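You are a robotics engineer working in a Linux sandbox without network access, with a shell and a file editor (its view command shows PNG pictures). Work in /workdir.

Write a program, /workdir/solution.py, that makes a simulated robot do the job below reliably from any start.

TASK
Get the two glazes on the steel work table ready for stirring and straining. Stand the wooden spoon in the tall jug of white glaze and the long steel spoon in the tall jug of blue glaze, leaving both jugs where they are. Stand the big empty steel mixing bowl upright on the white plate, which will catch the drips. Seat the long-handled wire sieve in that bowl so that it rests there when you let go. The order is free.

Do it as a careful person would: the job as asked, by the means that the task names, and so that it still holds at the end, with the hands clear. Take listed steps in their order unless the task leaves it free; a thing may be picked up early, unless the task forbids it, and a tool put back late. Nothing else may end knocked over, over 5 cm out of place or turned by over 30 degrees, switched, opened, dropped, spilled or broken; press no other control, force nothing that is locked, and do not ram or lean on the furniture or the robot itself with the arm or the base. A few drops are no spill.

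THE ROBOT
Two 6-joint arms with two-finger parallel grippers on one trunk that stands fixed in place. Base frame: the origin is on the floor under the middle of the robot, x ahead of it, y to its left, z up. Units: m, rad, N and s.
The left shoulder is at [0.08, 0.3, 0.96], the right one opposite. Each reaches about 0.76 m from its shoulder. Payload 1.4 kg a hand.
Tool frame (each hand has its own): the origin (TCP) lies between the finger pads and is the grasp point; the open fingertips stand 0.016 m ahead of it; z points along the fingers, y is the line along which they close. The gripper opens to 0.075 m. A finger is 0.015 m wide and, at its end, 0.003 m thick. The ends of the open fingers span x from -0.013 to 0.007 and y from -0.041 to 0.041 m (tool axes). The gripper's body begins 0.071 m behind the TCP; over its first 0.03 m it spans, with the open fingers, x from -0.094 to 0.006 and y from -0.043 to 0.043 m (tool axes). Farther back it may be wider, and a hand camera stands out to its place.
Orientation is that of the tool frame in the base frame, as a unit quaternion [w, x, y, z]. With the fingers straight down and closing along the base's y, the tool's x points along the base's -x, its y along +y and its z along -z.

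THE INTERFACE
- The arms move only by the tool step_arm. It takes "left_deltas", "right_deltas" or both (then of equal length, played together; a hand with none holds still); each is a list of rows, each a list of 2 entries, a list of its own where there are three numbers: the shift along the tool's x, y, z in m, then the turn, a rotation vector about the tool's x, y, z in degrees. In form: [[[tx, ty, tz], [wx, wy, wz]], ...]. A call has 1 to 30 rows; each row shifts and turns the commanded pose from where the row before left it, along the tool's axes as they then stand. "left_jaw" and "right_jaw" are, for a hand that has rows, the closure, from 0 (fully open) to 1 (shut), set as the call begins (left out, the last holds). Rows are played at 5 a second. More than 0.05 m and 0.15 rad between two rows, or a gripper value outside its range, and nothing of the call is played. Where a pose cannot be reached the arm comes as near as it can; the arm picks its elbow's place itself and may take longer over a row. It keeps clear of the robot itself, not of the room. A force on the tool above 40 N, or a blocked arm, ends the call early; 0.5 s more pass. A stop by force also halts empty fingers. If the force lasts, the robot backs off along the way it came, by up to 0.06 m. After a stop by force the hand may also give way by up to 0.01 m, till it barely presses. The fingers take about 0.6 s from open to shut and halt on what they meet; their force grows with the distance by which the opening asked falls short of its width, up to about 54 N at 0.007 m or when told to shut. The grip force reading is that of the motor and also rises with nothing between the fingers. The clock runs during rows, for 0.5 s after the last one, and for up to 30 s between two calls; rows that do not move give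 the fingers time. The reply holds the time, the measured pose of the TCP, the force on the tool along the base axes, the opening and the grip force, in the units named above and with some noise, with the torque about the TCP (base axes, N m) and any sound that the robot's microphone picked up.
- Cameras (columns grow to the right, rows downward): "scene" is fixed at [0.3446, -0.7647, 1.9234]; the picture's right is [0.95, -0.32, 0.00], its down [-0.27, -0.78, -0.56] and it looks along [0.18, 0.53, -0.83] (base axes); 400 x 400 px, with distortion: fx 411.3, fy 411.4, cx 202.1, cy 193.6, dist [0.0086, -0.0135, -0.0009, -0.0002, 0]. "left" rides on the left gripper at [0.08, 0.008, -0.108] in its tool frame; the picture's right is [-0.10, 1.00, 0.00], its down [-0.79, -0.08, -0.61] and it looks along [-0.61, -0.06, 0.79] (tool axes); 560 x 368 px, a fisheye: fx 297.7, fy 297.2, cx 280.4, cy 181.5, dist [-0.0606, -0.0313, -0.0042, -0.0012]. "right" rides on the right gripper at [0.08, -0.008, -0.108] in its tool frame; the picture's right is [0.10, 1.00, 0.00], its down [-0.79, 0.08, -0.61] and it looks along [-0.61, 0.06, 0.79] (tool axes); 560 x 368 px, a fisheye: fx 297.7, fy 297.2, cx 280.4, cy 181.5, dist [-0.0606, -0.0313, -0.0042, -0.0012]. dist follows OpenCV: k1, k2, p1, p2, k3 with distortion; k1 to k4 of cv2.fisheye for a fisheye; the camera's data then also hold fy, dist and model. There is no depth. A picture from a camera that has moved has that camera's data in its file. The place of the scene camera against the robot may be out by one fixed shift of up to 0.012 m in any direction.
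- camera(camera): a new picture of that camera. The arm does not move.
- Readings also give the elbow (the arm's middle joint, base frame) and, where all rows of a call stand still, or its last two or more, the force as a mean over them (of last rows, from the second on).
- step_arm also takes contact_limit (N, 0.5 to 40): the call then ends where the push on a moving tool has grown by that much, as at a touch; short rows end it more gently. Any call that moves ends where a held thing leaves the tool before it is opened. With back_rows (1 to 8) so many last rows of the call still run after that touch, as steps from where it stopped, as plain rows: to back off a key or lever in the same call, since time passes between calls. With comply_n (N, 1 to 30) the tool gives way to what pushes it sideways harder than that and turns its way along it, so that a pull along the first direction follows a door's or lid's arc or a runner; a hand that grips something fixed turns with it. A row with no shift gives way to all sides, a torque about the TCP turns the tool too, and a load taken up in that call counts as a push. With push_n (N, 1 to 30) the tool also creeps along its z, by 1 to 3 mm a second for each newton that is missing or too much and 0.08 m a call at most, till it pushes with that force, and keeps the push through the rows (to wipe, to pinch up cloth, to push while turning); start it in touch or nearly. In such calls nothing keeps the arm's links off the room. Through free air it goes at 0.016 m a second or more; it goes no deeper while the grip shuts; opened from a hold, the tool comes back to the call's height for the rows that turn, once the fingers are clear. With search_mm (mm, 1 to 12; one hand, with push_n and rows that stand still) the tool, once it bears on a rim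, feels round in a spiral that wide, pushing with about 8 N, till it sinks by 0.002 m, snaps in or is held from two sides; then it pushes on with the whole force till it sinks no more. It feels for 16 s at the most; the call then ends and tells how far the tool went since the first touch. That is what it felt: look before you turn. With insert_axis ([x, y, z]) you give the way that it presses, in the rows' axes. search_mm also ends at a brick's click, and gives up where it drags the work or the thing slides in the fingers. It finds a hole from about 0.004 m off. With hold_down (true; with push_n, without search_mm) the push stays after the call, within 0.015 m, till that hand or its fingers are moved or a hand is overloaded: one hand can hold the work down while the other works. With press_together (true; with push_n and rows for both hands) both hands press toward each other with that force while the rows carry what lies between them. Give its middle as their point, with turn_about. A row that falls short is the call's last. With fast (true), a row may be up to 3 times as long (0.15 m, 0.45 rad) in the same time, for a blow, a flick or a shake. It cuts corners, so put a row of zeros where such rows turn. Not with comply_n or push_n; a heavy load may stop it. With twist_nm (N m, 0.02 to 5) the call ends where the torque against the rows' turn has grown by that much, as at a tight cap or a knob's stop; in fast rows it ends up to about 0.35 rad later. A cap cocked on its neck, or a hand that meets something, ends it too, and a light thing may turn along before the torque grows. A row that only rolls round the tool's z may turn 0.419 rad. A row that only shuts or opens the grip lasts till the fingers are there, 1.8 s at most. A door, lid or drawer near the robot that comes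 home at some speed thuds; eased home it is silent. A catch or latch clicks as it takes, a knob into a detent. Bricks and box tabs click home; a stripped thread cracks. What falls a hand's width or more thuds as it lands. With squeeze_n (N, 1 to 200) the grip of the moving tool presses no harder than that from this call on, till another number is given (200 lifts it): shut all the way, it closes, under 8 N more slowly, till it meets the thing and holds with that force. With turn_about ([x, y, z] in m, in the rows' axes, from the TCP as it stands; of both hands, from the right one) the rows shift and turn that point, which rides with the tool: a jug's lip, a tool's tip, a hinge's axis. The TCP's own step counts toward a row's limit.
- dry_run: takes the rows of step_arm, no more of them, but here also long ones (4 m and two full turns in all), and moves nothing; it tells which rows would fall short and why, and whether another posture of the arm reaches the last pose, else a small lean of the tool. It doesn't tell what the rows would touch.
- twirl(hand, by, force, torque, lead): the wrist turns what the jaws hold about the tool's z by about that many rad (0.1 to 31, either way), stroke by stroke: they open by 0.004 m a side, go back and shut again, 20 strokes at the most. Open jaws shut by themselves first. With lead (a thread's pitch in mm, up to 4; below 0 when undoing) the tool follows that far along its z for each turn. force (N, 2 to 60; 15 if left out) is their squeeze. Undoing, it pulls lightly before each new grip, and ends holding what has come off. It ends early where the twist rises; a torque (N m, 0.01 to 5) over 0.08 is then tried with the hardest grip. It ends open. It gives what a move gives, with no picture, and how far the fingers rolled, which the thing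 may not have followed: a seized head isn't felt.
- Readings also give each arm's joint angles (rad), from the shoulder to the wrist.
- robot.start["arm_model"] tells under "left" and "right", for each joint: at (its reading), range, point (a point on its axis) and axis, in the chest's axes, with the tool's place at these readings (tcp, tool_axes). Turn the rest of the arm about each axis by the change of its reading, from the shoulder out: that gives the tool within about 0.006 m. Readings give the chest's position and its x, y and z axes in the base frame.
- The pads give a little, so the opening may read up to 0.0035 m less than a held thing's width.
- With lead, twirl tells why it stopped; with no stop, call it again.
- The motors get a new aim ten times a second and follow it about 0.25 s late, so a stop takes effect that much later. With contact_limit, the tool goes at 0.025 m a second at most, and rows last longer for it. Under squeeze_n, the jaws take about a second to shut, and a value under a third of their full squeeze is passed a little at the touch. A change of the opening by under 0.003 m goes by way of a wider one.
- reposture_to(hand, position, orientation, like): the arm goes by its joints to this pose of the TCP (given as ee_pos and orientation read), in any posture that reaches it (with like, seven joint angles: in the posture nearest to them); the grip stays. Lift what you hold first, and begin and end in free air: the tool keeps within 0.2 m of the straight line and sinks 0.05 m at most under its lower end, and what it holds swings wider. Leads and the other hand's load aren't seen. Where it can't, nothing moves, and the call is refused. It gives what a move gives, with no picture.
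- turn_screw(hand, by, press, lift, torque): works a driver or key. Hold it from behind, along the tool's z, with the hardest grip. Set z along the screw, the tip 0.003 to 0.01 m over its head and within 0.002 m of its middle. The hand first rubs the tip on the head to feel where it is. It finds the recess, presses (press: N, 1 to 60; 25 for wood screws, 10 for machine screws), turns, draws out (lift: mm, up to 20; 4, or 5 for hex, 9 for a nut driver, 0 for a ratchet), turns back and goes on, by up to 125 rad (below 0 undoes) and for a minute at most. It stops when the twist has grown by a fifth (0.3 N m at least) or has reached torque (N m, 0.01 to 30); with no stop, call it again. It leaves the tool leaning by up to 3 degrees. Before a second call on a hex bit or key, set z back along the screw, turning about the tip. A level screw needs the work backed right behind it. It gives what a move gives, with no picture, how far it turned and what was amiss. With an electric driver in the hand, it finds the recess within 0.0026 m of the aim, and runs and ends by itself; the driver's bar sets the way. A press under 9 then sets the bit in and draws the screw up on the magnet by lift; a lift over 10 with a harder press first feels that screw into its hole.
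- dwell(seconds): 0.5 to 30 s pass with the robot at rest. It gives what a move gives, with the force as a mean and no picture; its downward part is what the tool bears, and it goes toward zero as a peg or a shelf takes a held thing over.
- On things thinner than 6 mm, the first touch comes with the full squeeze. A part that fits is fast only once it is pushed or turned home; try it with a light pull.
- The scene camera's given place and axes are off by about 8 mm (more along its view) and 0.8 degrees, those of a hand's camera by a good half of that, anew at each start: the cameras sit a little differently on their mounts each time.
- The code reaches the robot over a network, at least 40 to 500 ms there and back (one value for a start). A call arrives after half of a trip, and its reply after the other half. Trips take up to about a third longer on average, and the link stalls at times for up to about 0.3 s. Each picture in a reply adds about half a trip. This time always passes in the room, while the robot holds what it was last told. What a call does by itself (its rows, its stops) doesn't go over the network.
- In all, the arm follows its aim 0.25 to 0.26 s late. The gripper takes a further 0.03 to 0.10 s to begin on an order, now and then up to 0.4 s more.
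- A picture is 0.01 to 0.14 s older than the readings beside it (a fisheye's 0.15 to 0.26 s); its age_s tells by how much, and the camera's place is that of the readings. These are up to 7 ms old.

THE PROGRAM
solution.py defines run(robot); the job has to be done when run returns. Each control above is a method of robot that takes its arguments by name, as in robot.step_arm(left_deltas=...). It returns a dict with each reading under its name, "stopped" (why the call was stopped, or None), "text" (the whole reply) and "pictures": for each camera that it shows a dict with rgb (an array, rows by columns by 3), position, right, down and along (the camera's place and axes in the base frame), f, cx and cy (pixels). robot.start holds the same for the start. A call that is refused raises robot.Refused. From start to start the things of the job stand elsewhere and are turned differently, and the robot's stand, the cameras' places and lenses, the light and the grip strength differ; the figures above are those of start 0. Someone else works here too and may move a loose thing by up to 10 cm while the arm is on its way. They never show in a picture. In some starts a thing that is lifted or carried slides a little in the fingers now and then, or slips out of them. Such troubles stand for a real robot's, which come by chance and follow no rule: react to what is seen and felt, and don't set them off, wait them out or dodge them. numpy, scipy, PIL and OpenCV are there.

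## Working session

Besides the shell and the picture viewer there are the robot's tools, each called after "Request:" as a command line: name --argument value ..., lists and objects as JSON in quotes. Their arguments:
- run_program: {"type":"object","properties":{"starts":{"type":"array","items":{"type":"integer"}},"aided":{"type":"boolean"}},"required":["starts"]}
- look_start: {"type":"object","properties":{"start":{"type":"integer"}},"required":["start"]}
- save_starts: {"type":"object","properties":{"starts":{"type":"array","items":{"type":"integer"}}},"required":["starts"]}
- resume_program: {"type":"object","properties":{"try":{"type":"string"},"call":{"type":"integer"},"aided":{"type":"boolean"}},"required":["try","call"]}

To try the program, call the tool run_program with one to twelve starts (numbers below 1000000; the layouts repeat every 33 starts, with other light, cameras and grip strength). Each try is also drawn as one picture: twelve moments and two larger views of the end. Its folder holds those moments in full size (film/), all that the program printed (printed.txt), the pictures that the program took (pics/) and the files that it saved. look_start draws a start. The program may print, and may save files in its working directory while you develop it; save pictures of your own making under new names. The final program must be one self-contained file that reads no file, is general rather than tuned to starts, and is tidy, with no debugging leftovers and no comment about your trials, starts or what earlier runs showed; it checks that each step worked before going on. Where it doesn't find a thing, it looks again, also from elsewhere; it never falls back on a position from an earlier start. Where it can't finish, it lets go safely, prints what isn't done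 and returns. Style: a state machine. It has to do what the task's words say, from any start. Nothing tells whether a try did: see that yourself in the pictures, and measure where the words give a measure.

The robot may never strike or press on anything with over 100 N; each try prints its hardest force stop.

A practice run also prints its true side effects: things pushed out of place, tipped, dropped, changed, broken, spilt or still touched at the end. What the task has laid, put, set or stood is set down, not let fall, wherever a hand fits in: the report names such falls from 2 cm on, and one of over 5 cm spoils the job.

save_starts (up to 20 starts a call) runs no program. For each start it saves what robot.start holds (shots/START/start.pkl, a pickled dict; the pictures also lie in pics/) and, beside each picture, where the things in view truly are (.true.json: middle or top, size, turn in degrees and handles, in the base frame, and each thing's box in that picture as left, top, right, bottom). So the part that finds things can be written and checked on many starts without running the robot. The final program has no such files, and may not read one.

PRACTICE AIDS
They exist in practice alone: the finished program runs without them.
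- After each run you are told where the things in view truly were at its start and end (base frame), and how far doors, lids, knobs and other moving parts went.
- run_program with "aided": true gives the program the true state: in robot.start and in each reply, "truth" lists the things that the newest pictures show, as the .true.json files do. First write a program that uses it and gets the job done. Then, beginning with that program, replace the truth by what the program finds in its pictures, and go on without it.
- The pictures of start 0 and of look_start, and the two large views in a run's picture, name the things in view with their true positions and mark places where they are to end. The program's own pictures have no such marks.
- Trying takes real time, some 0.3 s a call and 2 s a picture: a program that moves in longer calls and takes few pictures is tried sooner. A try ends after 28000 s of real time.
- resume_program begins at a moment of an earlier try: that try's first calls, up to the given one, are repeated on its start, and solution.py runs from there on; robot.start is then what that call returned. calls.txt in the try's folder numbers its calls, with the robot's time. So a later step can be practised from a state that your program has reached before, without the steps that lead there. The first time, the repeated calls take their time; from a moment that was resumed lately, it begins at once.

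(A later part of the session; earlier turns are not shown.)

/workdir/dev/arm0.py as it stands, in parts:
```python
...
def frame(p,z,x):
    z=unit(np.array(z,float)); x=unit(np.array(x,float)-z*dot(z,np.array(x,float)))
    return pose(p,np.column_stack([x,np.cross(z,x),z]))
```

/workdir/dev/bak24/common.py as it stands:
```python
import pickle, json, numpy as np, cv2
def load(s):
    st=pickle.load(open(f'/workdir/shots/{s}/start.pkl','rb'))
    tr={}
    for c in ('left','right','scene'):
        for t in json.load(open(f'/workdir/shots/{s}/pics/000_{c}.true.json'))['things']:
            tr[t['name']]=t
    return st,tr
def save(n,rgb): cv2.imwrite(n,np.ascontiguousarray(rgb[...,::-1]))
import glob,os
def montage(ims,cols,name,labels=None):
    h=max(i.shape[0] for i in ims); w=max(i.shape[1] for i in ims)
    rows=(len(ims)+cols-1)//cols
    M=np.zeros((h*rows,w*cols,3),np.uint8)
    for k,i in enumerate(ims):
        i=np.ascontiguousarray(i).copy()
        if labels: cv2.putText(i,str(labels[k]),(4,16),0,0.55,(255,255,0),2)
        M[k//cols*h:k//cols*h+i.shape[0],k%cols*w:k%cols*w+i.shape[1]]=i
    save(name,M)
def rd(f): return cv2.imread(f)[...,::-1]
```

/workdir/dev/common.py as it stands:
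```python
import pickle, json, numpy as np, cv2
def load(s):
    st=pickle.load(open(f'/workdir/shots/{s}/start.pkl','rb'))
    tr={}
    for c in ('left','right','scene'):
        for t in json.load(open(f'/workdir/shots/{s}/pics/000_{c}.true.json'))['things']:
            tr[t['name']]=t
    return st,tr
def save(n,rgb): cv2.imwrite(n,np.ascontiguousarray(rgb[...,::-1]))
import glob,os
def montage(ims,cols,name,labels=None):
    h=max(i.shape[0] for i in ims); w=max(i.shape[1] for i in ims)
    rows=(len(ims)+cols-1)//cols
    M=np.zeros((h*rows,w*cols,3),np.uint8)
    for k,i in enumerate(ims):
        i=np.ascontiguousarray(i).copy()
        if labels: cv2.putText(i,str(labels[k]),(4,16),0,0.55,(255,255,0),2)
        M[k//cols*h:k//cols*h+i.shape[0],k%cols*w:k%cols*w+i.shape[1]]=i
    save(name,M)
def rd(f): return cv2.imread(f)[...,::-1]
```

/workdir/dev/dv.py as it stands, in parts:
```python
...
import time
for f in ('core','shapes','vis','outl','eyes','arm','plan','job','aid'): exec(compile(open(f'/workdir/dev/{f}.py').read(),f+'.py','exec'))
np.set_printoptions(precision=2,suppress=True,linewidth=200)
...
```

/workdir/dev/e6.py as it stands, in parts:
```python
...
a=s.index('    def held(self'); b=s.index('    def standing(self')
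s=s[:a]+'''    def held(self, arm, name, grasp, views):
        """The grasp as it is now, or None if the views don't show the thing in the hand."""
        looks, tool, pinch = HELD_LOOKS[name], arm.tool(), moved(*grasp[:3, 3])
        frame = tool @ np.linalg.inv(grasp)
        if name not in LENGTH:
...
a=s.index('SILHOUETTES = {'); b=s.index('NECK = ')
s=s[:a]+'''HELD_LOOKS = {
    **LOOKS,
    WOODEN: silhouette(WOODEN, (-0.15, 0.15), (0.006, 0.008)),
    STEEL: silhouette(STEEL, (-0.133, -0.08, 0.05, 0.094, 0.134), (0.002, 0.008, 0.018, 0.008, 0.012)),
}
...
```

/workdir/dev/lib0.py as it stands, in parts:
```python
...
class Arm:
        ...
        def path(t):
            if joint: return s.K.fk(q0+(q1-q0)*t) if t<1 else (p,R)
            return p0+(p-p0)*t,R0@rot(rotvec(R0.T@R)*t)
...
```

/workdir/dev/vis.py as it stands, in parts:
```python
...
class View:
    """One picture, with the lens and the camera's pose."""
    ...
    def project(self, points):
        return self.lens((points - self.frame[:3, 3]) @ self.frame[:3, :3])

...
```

View /workdir/runs/049_start1054/film.png

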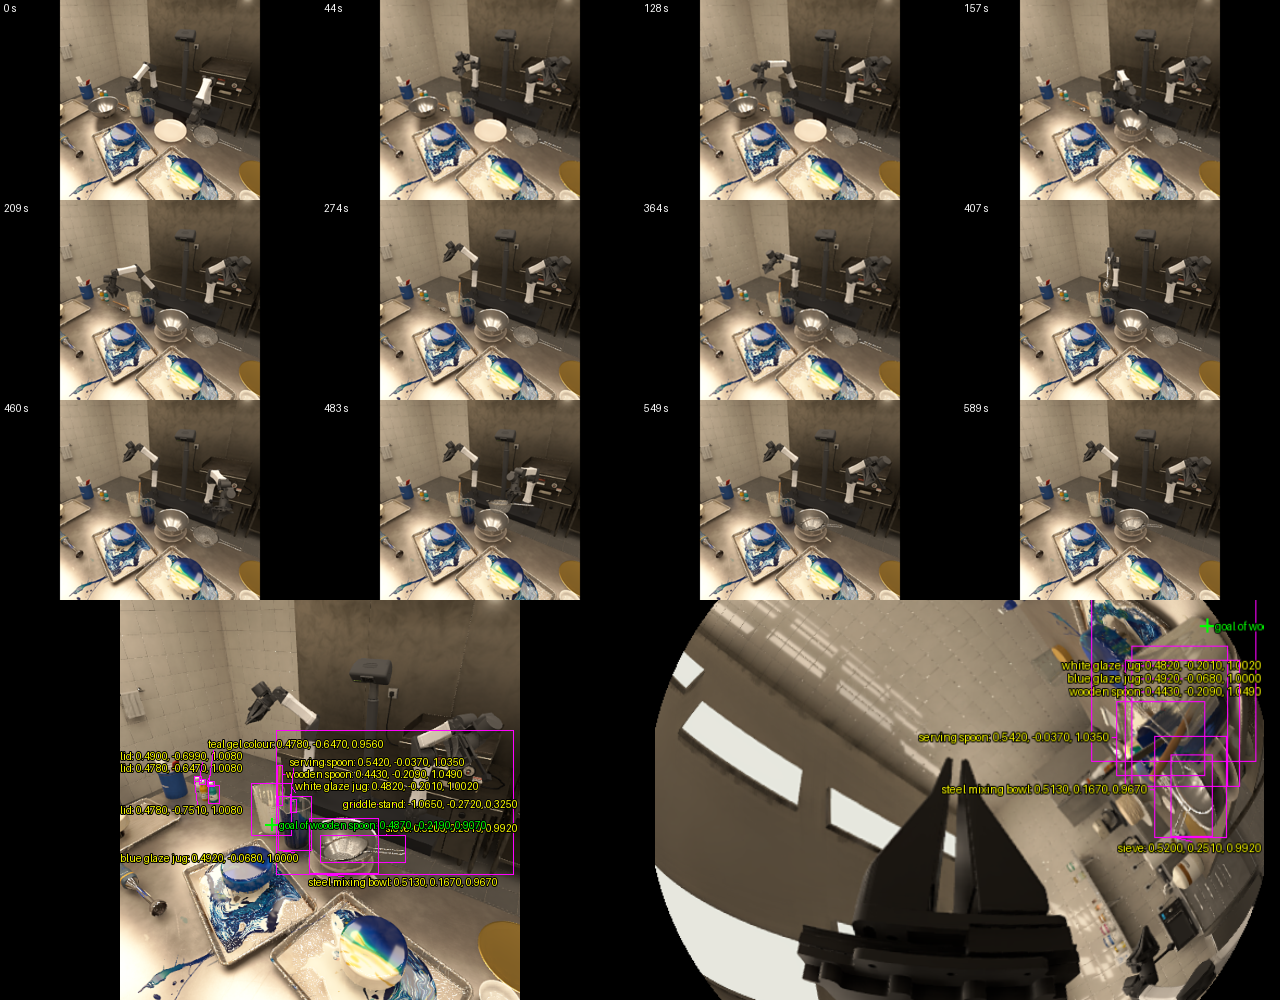

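```bash
cd /workdir/dev && cat > /tmp/endm.py <<'E'
import sys,glob,json,os
sys.path.insert(0,'/workdir/dev'); os.chdir('/workdir/dev')
from dv import *
run=sys.argv[1]; J={int(a.split(':')[0]):[float(x) for x in a.split(':')[1].split(',')] for a in sys.argv[3:]}
mode=sys.argv[2]; tiles=[]
for s,(x,y) in J.items():
    d=f'/workdir/runs/{run}_start{s}/pics'
    fs=[f for f in sorted(glob.glob(d+'/*.png')) if 'scene' not in f][-20:]
    c=np.array([[x,y-0.05,1.06]]) if mode=='jug' else np.array([[x+0.025,y+0.27,1.0]])
    sc=[]
    for f in fs:
        p=json.load(open(f[:-4]+'.json')); p['rgb']=np.ascontiguousarray(rd(f)); v=View(p)
        px=v.project(c)[0]; dist=np.linalg.norm(v.frame[:3,3]-c[0])
        if 60<px[0]<500 and 50<px[1]<300: sc.append((dist+np.linalg.norm(px-[280,130])/1500,f,px,v))
    sc.sort(key=lambda t:t[0]); 
    for _,f,px,v in sc[:1]:
        h=130; im=cv2.copyMakeBorder(v.rgb,h,h,h,h,cv2.BORDER_CONSTANT)[int(px[1]):int(px[1])+2*h,int(px[0]):int(px[0])+2*h]
        im=cv2.resize(im,(440,440),interpolation=cv2.INTER_CUBIC); cv2.putText(im,f'{s} {os.path.basename(f)}',(5,18),0,0.55,(255,255,0),2); tiles.append(im)
while len(tiles)%4: tiles.append(tiles[0]*0)
cv2.imwrite(f'/tmp/end_{mode}.png',np.vstack([np.hstack(tiles[i:i+4]) for i in range(0,len(tiles),4)])[...,::-1])
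E
A="1047:.542,-.018 1048:.492,-.018 1049:.492,-.068 1050:.442,-.118 1051:.492,-.068 1052:.442,-.118 1053:.492,-.068 1054:.492,-.068 1055:.442,.082 1056:.492,-.068 1057:.542,-.018 1058:.492,-.018"
python3 /tmp/endm.py 049 jug $A; python3 /tmp/endm.py 049 bowl $A
```

```text
(no output)
```

View /tmp/end_jug.png

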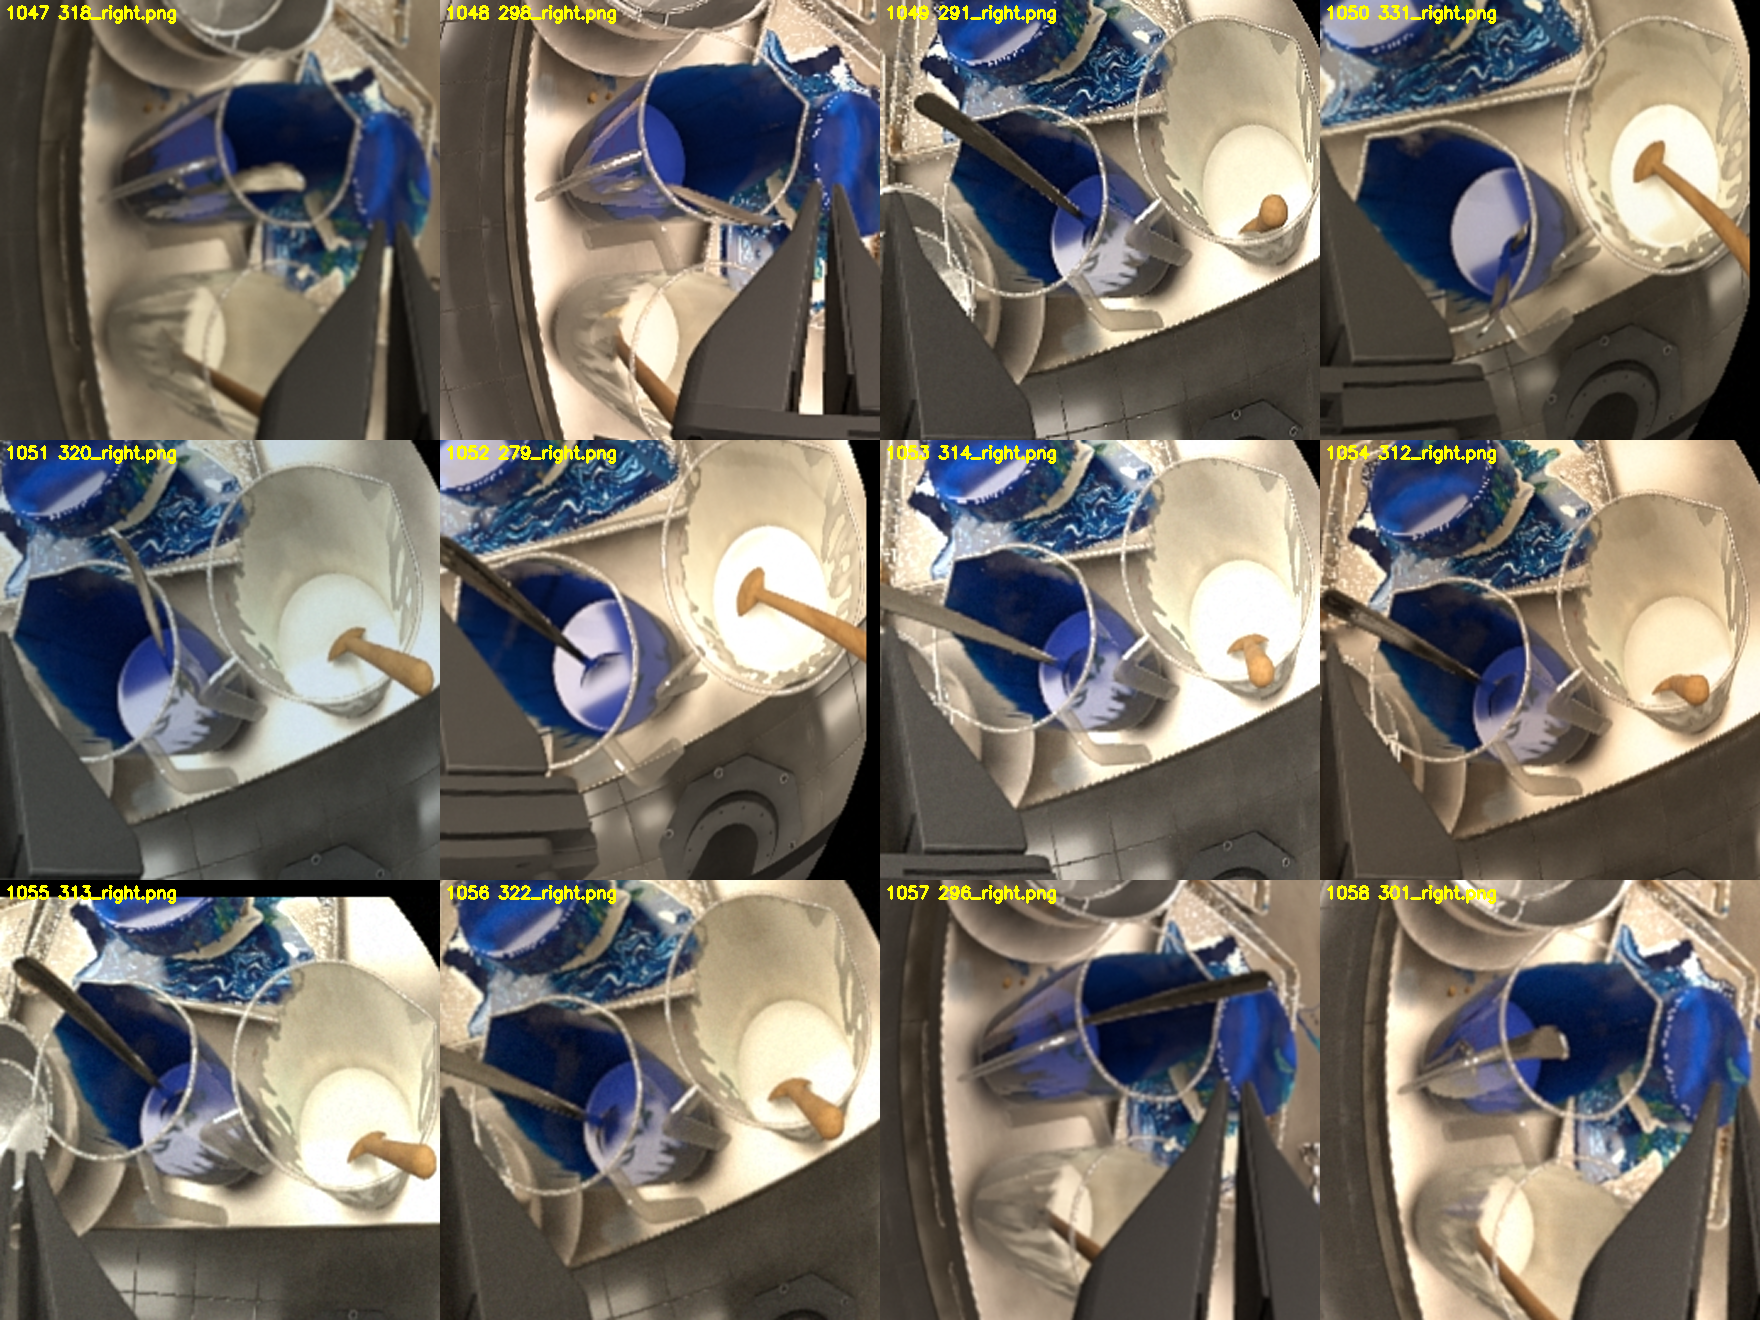

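View /tmp/end_bowl.png

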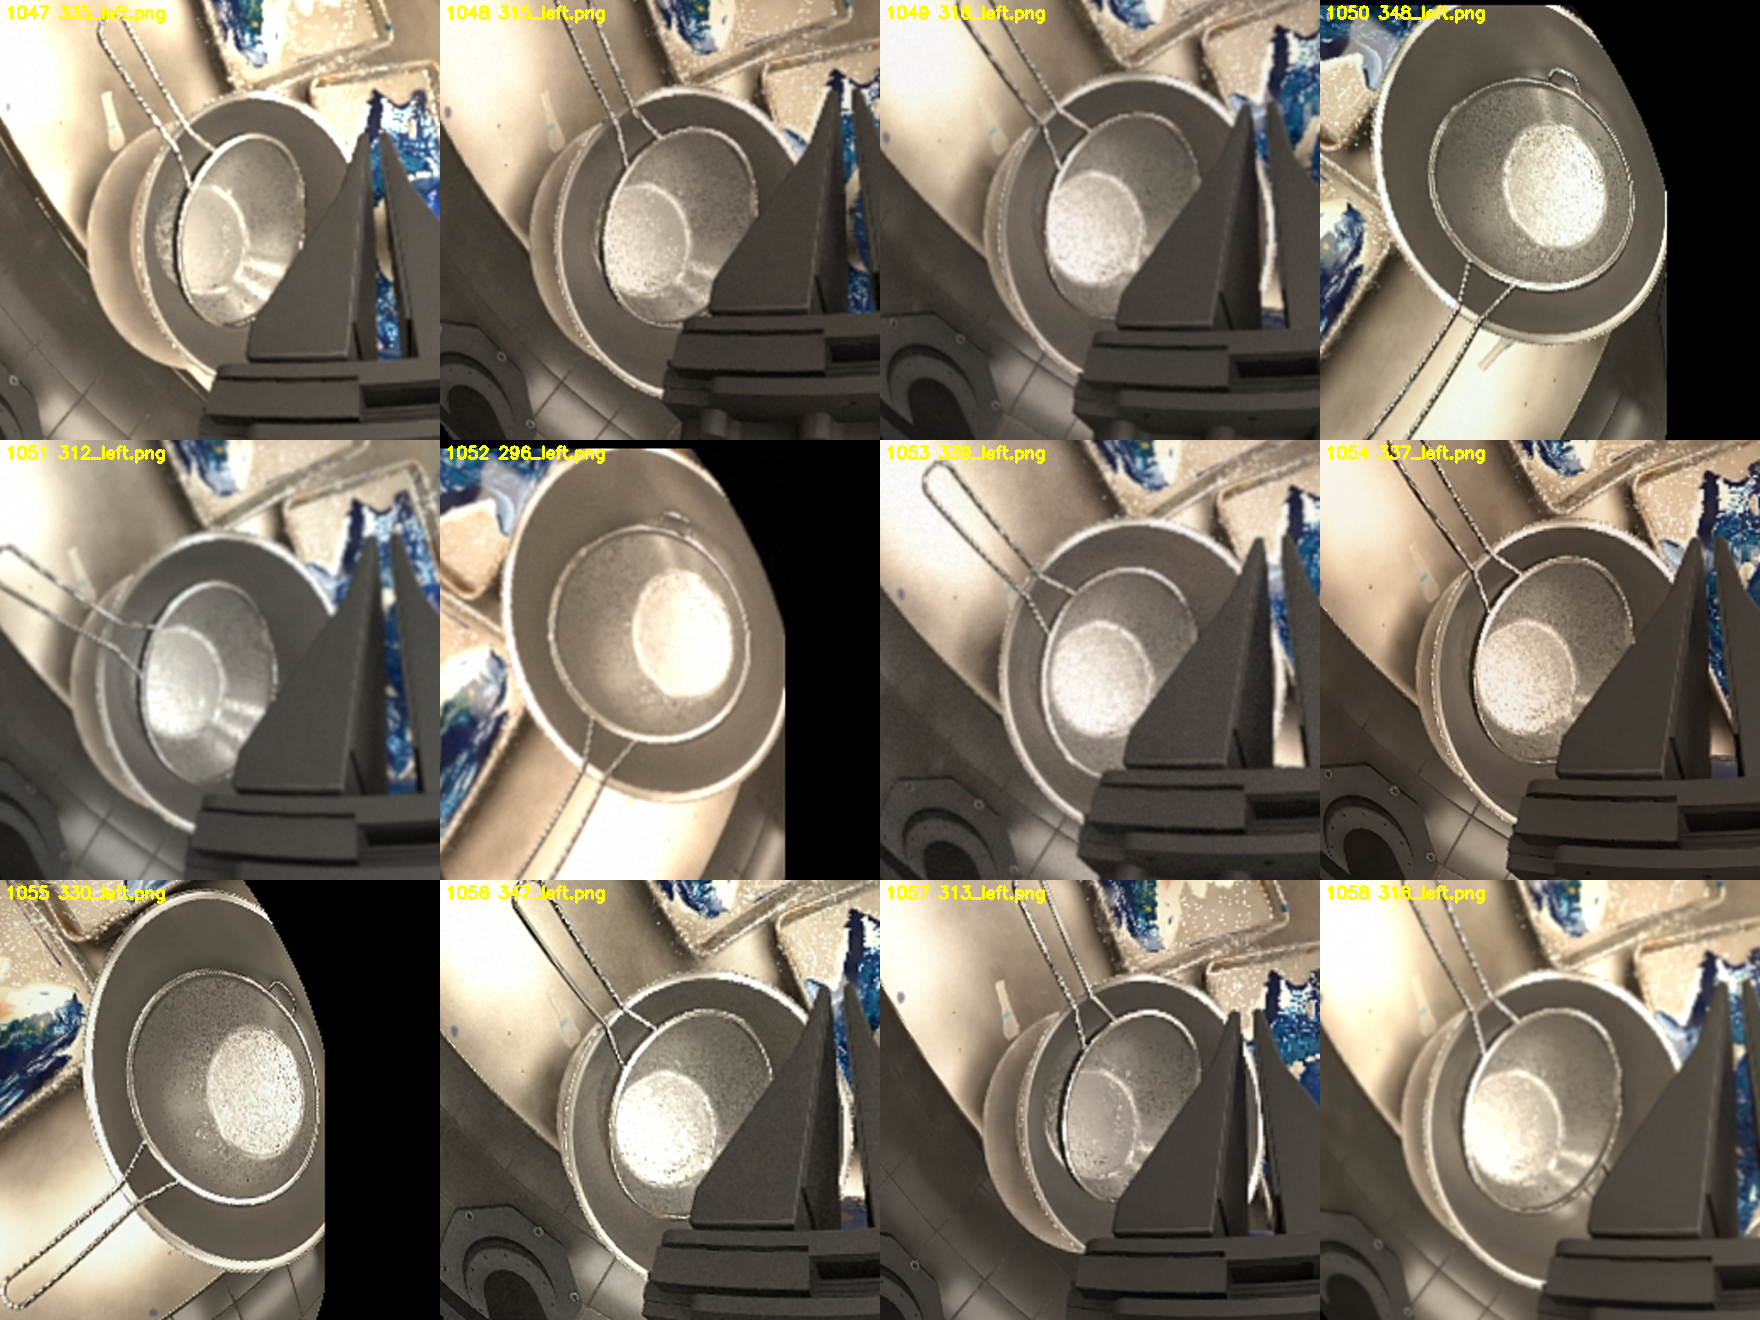

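Request:
run_program --starts '[1068,1069,1070,1071,1072,1073,1074,1075,1076,1077,1078,1079]'

```text
start 1068: the program ran to its end; ended at 671 s after 316 calls; force stops 0; side effects: none; picture: runs/050_start1068/film.png
truly, at the start (base frame, m): wooden spoon middle [0.46, -0.43, 0.908], turned 90.0 degrees; white glaze jug middle [0.482, -0.201, 1.002], turned -75.0 degrees; serving spoon middle [0.52, -0.45, 0.911], turned 90.0 degrees; blue glaze jug middle [0.492, -0.068, 1.0], turned 16.0 degrees; steel mixing bowl middle [0.65, -0.45, 0.962], turned 90.0 degrees; plate top [0.515, 0.16, 0.905], turned 90.0 degrees; sieve middle [0.425, 0.481, 0.946], turned -177.0 degrees; white plate middle [0.515, 0.16, 0.913], turned 90.0 degrees; teal gel colour middle [0.478, -0.647, 0.956], turned 85.0 degrees; large sponge crumb middle [0.492, 0.012, 0.904], turned 110.0 degrees; lid middle [0.478, -0.647, 1.008], turned 85.0 degrees; egg yellow gel colour middle [0.49, -0.699, 0.956], turned 100.0 degrees; lid middle [0.49, -0.699, 1.008], turned 100.0 degrees; white gel colour middle [0.478, -0.751, 0.956], turned 115.0 degrees; lid middle [0.478, -0.751, 1.008], turned 115.0 degrees
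truly, at the end (base frame, m): wooden spoon middle [0.444, -0.211, 1.049], turned 4.0 degrees; white glaze jug middle [0.482, -0.201, 1.002], turned -75.0 degrees; serving spoon middle [0.47, -0.075, 1.034], turned 42.0 degrees; blue glaze jug middle [0.492, -0.068, 1.0], turned 16.0 degrees; steel mixing bowl middle [0.518, 0.17, 0.967], turned 144.0 degrees; plate top [0.515, 0.16, 0.905], turned 90.0 degrees; sieve middle [0.482, 0.239, 0.99], turned 113.0 degrees; lid middle [0.478, -0.647, 1.008], turned 85.0 degrees; lid middle [0.49, -0.699, 1.008], turned 100.0 degrees; teal gel colour middle [0.478, -0.647, 0.956], turned 85.0 degrees; lid middle [0.478, -0.751, 1.008], turned 115.0 degrees
AIM: the mixing bowl is not where it was

start 1069: the program ran to its end; ended at 641 s after 284 calls; force stops 0; side effects: none; picture: runs/050_start1069/film.png
truly, at the start (base frame, m): wooden spoon middle [0.46, -0.38, 0.908], turned 90.0 degrees; white glaze jug middle [0.482, -0.151, 1.002], turned -75.0 degrees; griddle stand middle [-1.065, -0.222, 0.325], turned 90.0 degrees; serving spoon middle [0.52, -0.4, 0.911], turned 90.0 degrees; blue glaze jug middle [0.492, -0.018, 1.0], turned 16.0 degrees; steel mixing bowl middle [0.65, -0.4, 0.962], turned 90.0 degrees; plate top [0.515, 0.21, 0.905], turned 90.0 degrees; sieve middle [0.483, 0.527, 0.946], turned -91.0 degrees; teal gel colour middle [0.478, -0.597, 0.956], turned 85.0 degrees; white plate middle [0.515, 0.21, 0.913], turned 90.0 degrees; egg yellow gel colour middle [0.49, -0.649, 0.956], turned 100.0 degrees; lid middle [0.478, -0.597, 1.008], turned 85.0 degrees; white gel colour middle [0.478, -0.701, 0.956], turned 115.0 degrees; lid middle [0.49, -0.649, 1.008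], turned 100.0 degrees; lid middle [0.478, -0.701, 1.008], turned 115.0 degrees; red rubber spatula middle [0.534, -0.817, 1.02], turned 101.0 degrees
truly, at the end (base frame, m): wooden spoon middle [0.465, -0.162, 1.037], turned 2.0 degrees; white glaze jug middle [0.482, -0.151, 1.002], turned -75.0 degrees; griddle stand middle [-1.065, -0.222, 0.325], turned 90.0 degrees; serving spoon middle [0.475, -0.038, 1.035], turned 26.0 degrees; blue glaze jug middle [0.492, -0.018, 1.0], turned 16.0 degrees; steel mixing bowl middle [0.521, 0.214, 0.967], turned 130.0 degrees; plate top [0.515, 0.21, 0.905], turned 90.0 degrees; sieve middle [0.499, 0.29, 0.991], turned 107.0 degrees; lid middle [0.478, -0.597, 1.008], turned 85.0 degrees; lid middle [0.49, -0.649, 1.008], turned 100.0 degrees; lid middle [0.478, -0.701, 1.008], turned 115.0 degrees; teal gel colour middle [0.478, -0.597, 0.956], turned 85.0 degrees; egg yellow gel colour middle [0.49, -0.649, 0.956], turned 100.0 degrees

start 1070: the program ran to its end; ended at 658 s after 361 calls; force stops 0; side effects: none; picture: runs/050_start1070/film.png
truly, at the start (base frame, m): wooden spoon middle [0.51, -0.38, 0.908], turned 90.0 degrees; white glaze jug middle [0.532, -0.151, 1.002], turned -75.0 degrees; serving spoon middle [0.57, -0.4, 0.911], turned 90.0 degrees; blue glaze jug middle [0.542, -0.018, 1.0], turned 16.0 degrees; steel mixing bowl middle [0.7, -0.4, 0.962], turned 90.0 degrees; plate top [0.565, 0.21, 0.905], turned 90.0 degrees; sieve middle [0.578, 0.468, 0.946], turned -176.0 degrees; teal gel colour middle [0.528, -0.597, 0.956], turned 85.0 degrees; white plate middle [0.565, 0.21, 0.913], turned 90.0 degrees; egg yellow gel colour middle [0.54, -0.649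, 0.956], turned 100.0 degrees; lid middle [0.528, -0.597, 1.008], turned 85.0 degrees; white gel colour middle [0.528, -0.701, 0.956], turned 115.0 degrees; lid middle [0.54, -0.649, 1.008], turned 100.0 degrees; lid middle [0.528, -0.701, 1.008], turned 115.0 degrees; large sponge crumb middle [0.542, 0.062, 0.904], turned 110.0 degrees; red rubber spatula middle [0.584, -0.817, 1.02], turned 101.0 degrees
truly, at the end (base frame, m): wooden spoon middle [0.494, -0.16, 1.048], turned 15.0 degrees; white glaze jug middle [0.532, -0.151, 1.002], turned -75.0 degrees; serving spoon middle [0.587, 0.011, 1.033], turned -163.0 degrees; blue glaze jug middle [0.542, -0.018, 1.0], turned 16.0 degrees; steel mixing bowl middle [0.567, 0.215, 0.967], turned 126.0 degrees; sieve middle [0.556, 0.292, 0.99], turned 106.0 degrees; lid middle [0.528, -0.597, 1.008], turned 85.0 degrees; lid middle [0.54, -0.649, 1.008], turned 100.0 degrees; lid middle [0.528, -0.701, 1.008], turned 115.0 degrees; teal gel colour middle [0.528, -0.597, 0.956], turned 85.0 degrees
CARRY: stopped in row 13 (right hand): the held thing left the tool; the commanded pose is now the measured one
CARRY: stopped in row 13 (right hand): the held thing left the tool; the commanded pose is now the measured one

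start 1071: the program ran to its end; ended at 549 s after 291 calls; force stops 0; side effects: none; picture: runs/050_start1071/film.png
truly, at the start (base frame, m): wooden spoon middle [0.46, -0.43, 0.908], turned 90.0 degrees; white glaze jug middle [0.482, -0.201, 1.002], turned -75.0 degrees; griddle stand middle [-1.065, -0.272, 0.325], turned 90.0 degrees; serving spoon middle [0.52, -0.45, 0.911], turned 90.0 degrees; blue glaze jug middle [0.492, -0.068, 1.0], turned 16.0 degrees; steel mixing bowl middle [0.65, -0.45, 0.962], turned 90.0 degrees; plate top [0.515, 0.16, 0.905], turned 90.0 degrees; sieve middle [0.524, 0.496, 0.946], turned -178.0 degrees; white plate middle [0.515, 0.16, 0.913], turned 90.0 degrees; teal gel colour middle [0.478, -0.647, 0.956], turned 85.0 degrees; large sponge crumb middle [0.492, 0.012, 0.904], turned 110.0 degrees; lid middle [0.478, -0.647, 1.008], turned 85.0 degrees; egg yellow gel colour middle [0.49, -0.699, 0.956], turned 100.0 degrees; lid middle [0.49, -0.699, 1.008], turned 100.0 degrees; white gel colour middle [0.478, -0.751, 0.956], turned 115.0 degrees
truly, at the end (base frame, m): wooden spoon middle [0.444, -0.213, 1.049], turned -4.0 degrees; white glaze jug middle [0.482, -0.201, 1.002], turned -75.0 degrees; serving spoon middle [0.469, -0.075, 1.035], turned 29.0 degrees; blue glaze jug middle [0.492, -0.068, 1.0], turned 16.0 degrees; steel mixing bowl middle [0.517, 0.168, 0.967], turned 140.0 degrees; sieve middle [0.496, 0.242, 0.99], turned 100.0 degrees; lid middle [0.478, -0.647, 1.008], turned 85.0 degrees; lid middle [0.49, -0.699, 1.008], turned 100.0 degrees; teal gel colour middle [0.478, -0.647, 0.956], turned 85.0 degrees; lid middle [0.478, -0.751, 1.008], turned 115.0 degrees

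start 1072: the program ran to its end; ended at 592 s after 282 calls; force stops 0; side effects: none; picture: runs/050_start1072/film.png
truly, at the start (base frame, m): wooden spoon middle [0.46, -0.43, 0.908], turned 90.0 degrees; white glaze jug middle [0.482, -0.201, 1.002], turned -75.0 degrees; serving spoon middle [0.52, -0.45, 0.911], turned 90.0 degrees; blue glaze jug middle [0.492, -0.068, 1.0], turned 16.0 degrees; steel mixing bowl middle [0.65, -0.45, 0.962], turned 90.0 degrees; plate top [0.515, 0.16, 0.905], turned 90.0 degrees; sieve middle [0.517, 0.498, 0.946], turned -91.0 degrees; white plate middle [0.515, 0.16, 0.913], turned 90.0 degrees; teal gel colour middle [0.478, -0.647, 0.956], turned 85.0 degrees; large sponge crumb middle [0.492, 0.012, 0.904], turned 110.0 degrees; lid middle [0.478, -0.647, 1.008], turned 85.0 degrees; egg yellow gel colour middle [0.49, -0.699, 0.956], turned 100.0 degrees; lid middle [0.49, -0.699, 1.008], turned 100.0 degrees; white gel colour middle [0.478, -0.751, 0.956], turned 115.0 degrees; lid middle [0.478, -0.751, 1.008], turned 115.0 degrees
truly, at the end (base frame, m): wooden spoon middle [0.465, -0.212, 1.036], turned 1.0 degrees; white glaze jug middle [0.482, -0.201, 1.002], turned -75.0 degrees; serving spoon middle [0.473, -0.077, 1.033], turned 26.0 degrees; blue glaze jug middle [0.492, -0.068, 1.0], turned 16.0 degrees; steel mixing bowl middle [0.514, 0.168, 0.967], turned 136.0 degrees; sieve middle [0.482, 0.099, 0.99], turned -118.0 degrees; lid middle [0.478, -0.647, 1.008], turned 85.0 degrees; lid middle [0.49, -0.699, 1.008], turned 100.0 degrees; teal gel colour middle [0.478, -0.647, 0.956], turned 85.0 degrees; lid middle [0.478, -0.751, 1.008], turned 115.0 degrees

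start 1073: the program ran to its end; ended at 706 s after 300 calls; force stops 0; side effects: none; picture: runs/050_start1073/film.png
truly, at the start (base frame, m): wooden spoon middle [0.46, -0.43, 0.908], turned 90.0 degrees; white glaze jug middle [0.482, -0.201, 1.002], turned -75.0 degrees; griddle stand middle [-1.065, -0.272, 0.325], turned 90.0 degrees; serving spoon middle [0.52, -0.45, 0.911], turned 90.0 degrees; blue glaze jug middle [0.492, -0.068, 1.0], turned 16.0 degrees; steel mixing bowl middle [0.65, -0.45, 0.962], turned 90.0 degrees; sieve middle [0.431, 0.467, 0.946], turned -170.0 degrees; white plate middle [0.515, 0.16, 0.913], turned 90.0 degrees; teal gel colour middle [0.478, -0.647, 0.956], turned 85.0 degrees; large sponge crumb middle [0.492, 0.012, 0.904], turned 110.0 degrees; lid middle [0.478, -0.647, 1.008], turned 85.0 degrees; egg yellow gel colour middle [0.49, -0.699, 0.956], turned 100.0 degrees; lid middle [0.49, -0.699, 1.008], turned 100.0 degrees; white gel colour middle [0.478, -0.751, 0.956], turned 115.0 degrees
truly, at the end (base frame, m): wooden spoon middle [0.442, -0.218, 1.05], turned -3.0 degrees; white glaze jug middle [0.482, -0.201, 1.002], turned -75.0 degrees; griddle stand middle [-1.065, -0.272, 0.325], turned 90.0 degrees; serving spoon middle [0.474, -0.072, 1.032], turned 20.0 degrees; blue glaze jug middle [0.492, -0.068, 1.0], turned 16.0 degrees; steel mixing bowl middle [0.521, 0.165, 0.967], turned 129.0 degrees; sieve middle [0.484, 0.239, 0.991], turned 116.0 degrees; lid middle [0.478, -0.647, 1.008], turned 85.0 degrees; lid middle [0.49, -0.699, 1.008], turned 100.0 degrees; teal gel colour middle [0.478, -0.647, 0.956], turned 85.0 degrees; lid middle [0.478, -0.751, 1.008],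 turned 115.0 degrees

start 1074: the program ran to its end; ended at 587 s after 321 calls; force stops 0; side effects: none; picture: runs/050_start1074/film.png
truly, at the start (base frame, m): wooden spoon middle [0.46, -0.43, 0.908], turned 90.0 degrees; white glaze jug middle [0.482, -0.201, 1.002], turned -75.0 degrees; serving spoon middle [0.52, -0.45, 0.911], turned 90.0 degrees; blue glaze jug middle [0.492, -0.068, 1.0], turned 16.0 degrees; steel mixing bowl middle [0.65, -0.45, 0.962], turned 90.0 degrees; plate top [0.515, 0.16, 0.905], turned 90.0 degrees; sieve middle [0.426, 0.496, 0.946], turned 168.0 degrees; white plate middle [0.515, 0.16, 0.913], turned 90.0 degrees; teal gel colour middle [0.478, -0.647, 0.956], turned 85.0 degrees; large sponge crumb middle [0.492, 0.012, 0.904], turned 110.0 degrees; lid middle [0.478, -0.647, 1.008], turned 85.0 degrees; egg yellow gel colour middle [0.49, -0.699, 0.956], turned 100.0 degrees; lid middle [0.49, -0.699, 1.008], turned 100.0 degrees; white gel colour middle [0.478, -0.751, 0.956], turned 115.0 degrees; lid middle [0.478, -0.751, 1.008], turned 115.0 degrees
truly, at the end (base frame, m): wooden spoon middle [0.447, -0.207, 1.047], turned 1.0 degrees; white glaze jug middle [0.482, -0.201, 1.002], turned -75.0 degrees; serving spoon middle [0.533, -0.037, 1.032], turned -158.0 degrees; blue glaze jug middle [0.492, -0.068, 1.0], turned 16.0 degrees; steel mixing bowl middle [0.512, 0.172, 0.967], turned 145.0 degrees; plate top [0.515, 0.16, 0.905], turned 90.0 degrees; sieve middle [0.523, 0.25, 0.99], turned 88.0 degrees; lid middle [0.478, -0.647, 1.008], turned 85.0 degrees; lid middle [0.49, -0.699, 1.008], turned 100.0 degrees; teal gel colour middle [0.478, -0.647, 0.956], turned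 85.0 degrees; lid middle [0.478, -0.751, 1.008], turned 115.0 degrees
AIM: the wooden spoon is not where it was

start 1075: the program ran to its end; ended at 634 s after 282 calls; force stops 0; side effects: none; picture: runs/050_start1075/film.png
truly, at the start (base frame, m): wooden spoon middle [0.46, -0.43, 0.908], turned 90.0 degrees; white glaze jug middle [0.482, -0.201, 1.002], turned -75.0 degrees; serving spoon middle [0.52, -0.45, 0.911], turned 90.0 degrees; blue glaze jug middle [0.492, -0.068, 1.0], turned 16.0 degrees; steel mixing bowl middle [0.65, -0.45, 0.962], turned 90.0 degrees; plate top [0.515, 0.16, 0.905], turned 90.0 degrees; sieve middle [0.471, 0.479, 0.946], turned -93.0 degrees; white plate middle [0.515, 0.16, 0.913], turned 90.0 degrees; teal gel colour middle [0.478, -0.647, 0.956], turned 85.0 degrees; large sponge crumb middle [0.492, 0.012, 0.904], turned 110.0 degrees; lid middle [0.478, -0.647, 1.008], turned 85.0 degrees; egg yellow gel colour middle [0.49, -0.699, 0.956], turned 100.0 degrees; white gel colour middle [0.478, -0.751, 0.956], turned 115.0 degrees
truly, at the end (base frame, m): wooden spoon middle [0.443, -0.212, 1.049], turned 7.0 degrees; white glaze jug middle [0.482, -0.201, 1.002], turned -75.0 degrees; serving spoon middle [0.538, -0.052, 1.031], turned -162.0 degrees; blue glaze jug middle [0.492, -0.068, 1.0], turned 16.0 degrees; steel mixing bowl middle [0.52, 0.165, 0.967], turned 126.0 degrees; plate top [0.515, 0.16, 0.905], turned 90.0 degrees; sieve middle [0.483, 0.09, 0.991], turned -122.0 degrees; lid middle [0.478, -0.647, 1.008], turned 85.0 degrees; teal gel colour middle [0.478, -0.647, 0.956], turned 85.0 degrees; lid middle [0.478, -0.751, 1.008], turned 115.0 degrees

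start 1076: the program ran to its end; ended at 579 s after 310 calls; force stops 0; side effects: none; picture: runs/050_start1076/film.png
truly, at the start (base frame, m): wooden spoon middle [0.46, -0.43, 0.908], turned 90.0 degrees; white glaze jug middle [0.482, -0.201, 1.002], turned -75.0 degrees; serving spoon middle [0.52, -0.45, 0.911], turned 90.0 degrees; blue glaze jug middle [0.492, -0.068, 1.0], turned 16.0 degrees; steel mixing bowl middle [0.65, -0.45, 0.962], turned 90.0 degrees; plate top [0.515, 0.16, 0.905], turned 90.0 degrees; sieve middle [0.429, 0.479, 0.946], turned -160.0 degrees; white plate middle [0.515, 0.16, 0.913], turned 90.0 degrees; teal gel colour middle [0.478, -0.647, 0.956], turned 85.0 degrees; large sponge crumb middle [0.492, 0.012, 0.904], turned 110.0 degrees; lid middle [0.478, -0.647, 1.008], turned 85.0 degrees; egg yellow gel colour middle [0.49, -0.699, 0.956], turned 100.0 degrees; white gel colour middle [0.478, -0.751, 0.956], turned 115.0 degrees
truly, at the end (base frame, m): wooden spoon middle [0.465, -0.211, 1.036], turned 0.0 degrees; white glaze jug middle [0.482, -0.201, 1.002], turned -75.0 degrees; serving spoon middle [0.545, -0.063, 1.033], turned -168.0 degrees; blue glaze jug middle [0.492, -0.068, 1.0], turned 16.0 degrees; steel mixing bowl middle [0.513, 0.166, 0.967], turned 110.0 degrees; plate top [0.515, 0.16, 0.905], turned 90.0 degrees; sieve middle [0.479, 0.238, 0.991], turned 112.0 degrees; lid middle [0.478, -0.647, 1.008], turned 85.0 degrees; teal gel colour middle [0.478, -0.647, 0.956], turned 85.0 degrees; lid middle [0.478, -0.751, 1.008], turned 115.0 degrees
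AIM: the mixing bowl is not where it was

start 1077: the program ran to its end; ended at 654 s after 354 calls; force stops 0; side effects: none; picture: runs/050_start1077/film.png
truly, at the start (base frame, m): wooden spoon middle [0.46, -0.43, 0.908], turned 90.0 degrees; white glaze jug middle [0.482, -0.201, 1.002], turned -75.0 degrees; serving spoon middle [0.52, -0.45, 0.911], turned 90.0 degrees; blue glaze jug middle [0.492, -0.068, 1.0], turned 16.0 degrees; steel mixing bowl middle [0.65, -0.45, 0.962], turned 90.0 degrees; plate top [0.515, 0.16, 0.905], turned 90.0 degrees; sieve middle [0.537, 0.48, 0.946], turned -89.0 degrees; white plate middle [0.515, 0.16, 0.913], turned 90.0 degrees; teal gel colour middle [0.478, -0.647, 0.956], turned 85.0 degrees; large sponge crumb middle [0.492, 0.012, 0.904], turned 110.0 degrees; lid middle [0.478, -0.647, 1.008], turned 85.0 degrees; egg yellow gel colour middle [0.49, -0.699, 0.956], turned 100.0 degrees; lid middle [0.49, -0.699, 1.008], turned 100.0 degrees; white gel colour middle [0.478, -0.751, 0.956], turned 115.0 degrees; lid middle [0.478, -0.751, 1.008], turned 115.0 degrees
truly, at the end (base frame, m): wooden spoon middle [0.446, -0.205, 1.048], turned -1.0 degrees; white glaze jug middle [0.482, -0.201, 1.002], turned -75.0 degrees; serving spoon middle [0.478, -0.079, 1.031], turned 28.0 degrees; blue glaze jug middle [0.492, -0.068, 1.0], turned 16.0 degrees; steel mixing bowl middle [0.518, 0.164, 0.967], turned 130.0 degrees; sieve middle [0.488, 0.09, 0.991], turned -120.0 degrees; lid middle [0.478, -0.647, 1.008], turned 85.0 degrees; lid middle [0.49, -0.699, 1.008], turned 100.0 degrees; teal gel colour middle [0.478, -0.647, 0.956], turned 85.0 degrees; lid middle [0.478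, -0.751, 1.008], turned 115.0 degrees

start 1078: the program ran to its end; ended at 635 s after 294 calls; force stops 0; side effects: none; picture: runs/050_start1078/film.png
truly, at the start (base frame, m): wooden spoon middle [0.46, -0.38, 0.908], turned 90.0 degrees; white glaze jug middle [0.482, -0.151, 1.002], turned -75.0 degrees; serving spoon middle [0.52, -0.4, 0.911], turned 90.0 degrees; blue glaze jug middle [0.492, -0.018, 1.0], turned 16.0 degrees; steel mixing bowl middle [0.65, -0.4, 0.962], turned 90.0 degrees; plate top [0.515, 0.21, 0.905], turned 90.0 degrees; sieve middle [0.477, 0.522, 0.946], turned 86.0 degrees; teal gel colour middle [0.478, -0.597, 0.956], turned 85.0 degrees; white plate middle [0.515, 0.21, 0.913], turned 90.0 degrees; egg yellow gel colour middle [0.49, -0.649, 0.956], turned 100.0 degrees; white gel colour middle [0.478, -0.701, 0.956], turned 115.0 degrees; lid middle [0.478, -0.597, 1.008], turned 85.0 degrees; lid middle [0.49, -0.649, 1.008], turned 100.0 degrees; lid middle [0.478, -0.701, 1.008], turned 115.0 degrees; red rubber spatula middle [0.534, -0.817, 1.02], turned 101.0 degrees; utensil crock middle [0.54, -0.84, 0.98], turned 90.0 degrees
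truly, at the end (base frame, m): wooden spoon middle [0.439, -0.172, 1.051], turned 12.0 degrees; white glaze jug middle [0.482, -0.151, 1.002], turned -75.0 degrees; serving spoon middle [0.541, 0.0, 1.031], turned 166.0 degrees; blue glaze jug middle [0.492, -0.018, 1.0], turned 16.0 degrees; steel mixing bowl middle [0.506, 0.223, 0.967], turned 119.0 degrees; plate top [0.515, 0.21, 0.905], turned 90.0 degrees; sieve middle [0.5, 0.308, 0.992], turned 97.0 degrees; lid middle [0.478, -0.597, 1.008], turned 85.0 degrees; lid middle [0.49, -0.649, 1.008], turned 100.0 degrees; lid middle [0.478, -0.701, 1.008], turned 115.0 degrees; teal gel colour middle [0.478, -0.597, 0.956], turned 85.0 degrees

start 1079: the program ran to its end; ended at 606 s after 308 calls; force stops 0; side effects: none; picture: runs/050_start1079/film.png
truly, at the start (base frame, m): wooden spoon middle [0.46, -0.43, 0.908], turned 90.0 degrees; white glaze jug middle [0.482, -0.201, 1.002], turned -75.0 degrees; serving spoon middle [0.52, -0.45, 0.911], turned 90.0 degrees; blue glaze jug middle [0.492, -0.068, 1.0], turned 16.0 degrees; steel mixing bowl middle [0.65, -0.45, 0.962], turned 90.0 degrees; plate top [0.515, 0.16, 0.905], turned 90.0 degrees; sieve middle [0.527, 0.495, 0.946], turned 89.0 degrees; white plate middle [0.515, 0.16, 0.913], turned 90.0 degrees; teal gel colour middle [0.478, -0.647, 0.956], turned 85.0 degrees; large sponge crumb middle [0.492, 0.012, 0.904], turned 110.0 degrees; lid middle [0.478, -0.647, 1.008], turned 85.0 degrees; egg yellow gel colour middle [0.49, -0.699, 0.956], turned 100.0 degrees; lid middle [0.49, -0.699, 1.008], turned 100.0 degrees; white gel colour middle [0.478, -0.751, 0.956], turned 115.0 degrees
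truly, at the end (base frame, m): wooden spoon middle [0.446, -0.211, 1.048], turned 2.0 degrees; white glaze jug middle [0.482, -0.201, 1.002], turned -75.0 degrees; serving spoon middle [0.472, -0.068, 1.033], turned 24.0 degrees; blue glaze jug middle [0.492, -0.068, 1.0], turned 16.0 degrees; steel mixing bowl middle [0.509, 0.168, 0.967], turned 141.0 degrees; sieve middle [0.515, 0.251, 0.991], turned 90.0 degrees; lid middle [0.478, -0.647, 1.008], turned 85.0 degrees; lid middle [0.49, -0.699, 1.008], turned 100.0 degrees; teal gel colour middle [0.478, -0.647, 0.956], turned 85.0 degrees; lid middle [0.478, -0.751, 1.008], turned 115.0 degrees
AIM: the sieve is not where it was
```

```bash
cd /workdir/dev; B=.492,-.068; A="1068:$B 1069:.492,-.018 1070:.542,-.018 1071:$B 1072:$B 1073:$B 1074:$B 1075:$B 1076:$B 1077:$B 1078:.492,-.018 1079:$B"
python3 /tmp/endm.py 050 jug $A; python3 /tmp/endm.py 050 bowl $A; cat /tmp/tl.py; for r in 049_start1050 049_start1051 050_start1070 050_start1077; do echo == $r; cat ../runs/$r/printed.txt; grep -n -i -E "left the tool|thud|stopped" ../runs/$r/calls.txt | cut -c1-220; done; head -5 ../runs/050_start1070/calls.txt | cut -c1-200
```

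```text
import sys,glob,os,cv2,numpy as np
d='/workdir/runs/'+sys.argv[1]; t0,t1=map(float,sys.argv[2:4]); n=int(sys.argv[4]) if len(sys.argv)>4 else 4
C=[l.split() for l in open(d+'/calls.txt')]
cams=[c for c in C if c[-1]=='camera']
files=[f for f in sorted(glob.glob(d+'/pics/*.png'),key=lambda f:int(os.path.basename(f).split('_')[0])) if not os.path.basename(f).startswith('000')]
T=[]
for c,f in zip(cams,files):
    if t0<=float(c[1])<=t1:
        a=cv2.imread(f); a=a[16:384] if a.shape[0]==400 else a[:,80:480]
        a=a.copy(); cv2.putText(a,'%s %s %s'%(c[0],c[1],os.path.basename(f)[:-4]),(3,16),0,0.55,(0,255,255),2); T.append(a)
print(' '.join('%s:%s%s'%(c[0],c[1],'c' if c[-1]=='camera' else '') for c in C if c[0].isdigit() and t0<=float(c[1])<=t1))
while len(T)%n: T.append(T[0]*0)
cv2.imwrite('/tmp/tl.png',np.vstack([np.hstack(T[i:i+n]) for i in range(0,len(T),n)]))
== 049_start1050
CARRY: stopped in row 9 (right hand): the held thing left the tool; the commanded pose is now the measured one
== 049_start1051
CARRY: the wooden spoon has slipped out
== 050_start1070
CARRY: stopped in row 13 (right hand): the held thing left the tool; the commanded pose is now the measured one
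CARRY: stopped in row 13 (right hand): the held thing left the tool; the commanded pose is now the measured one
== 050_start1077
1 3.6 s step_arm
2 7.3 s step_arm
3 10.9 s step_arm
4 15.1 s step_arm
5 15.2 s camera
```

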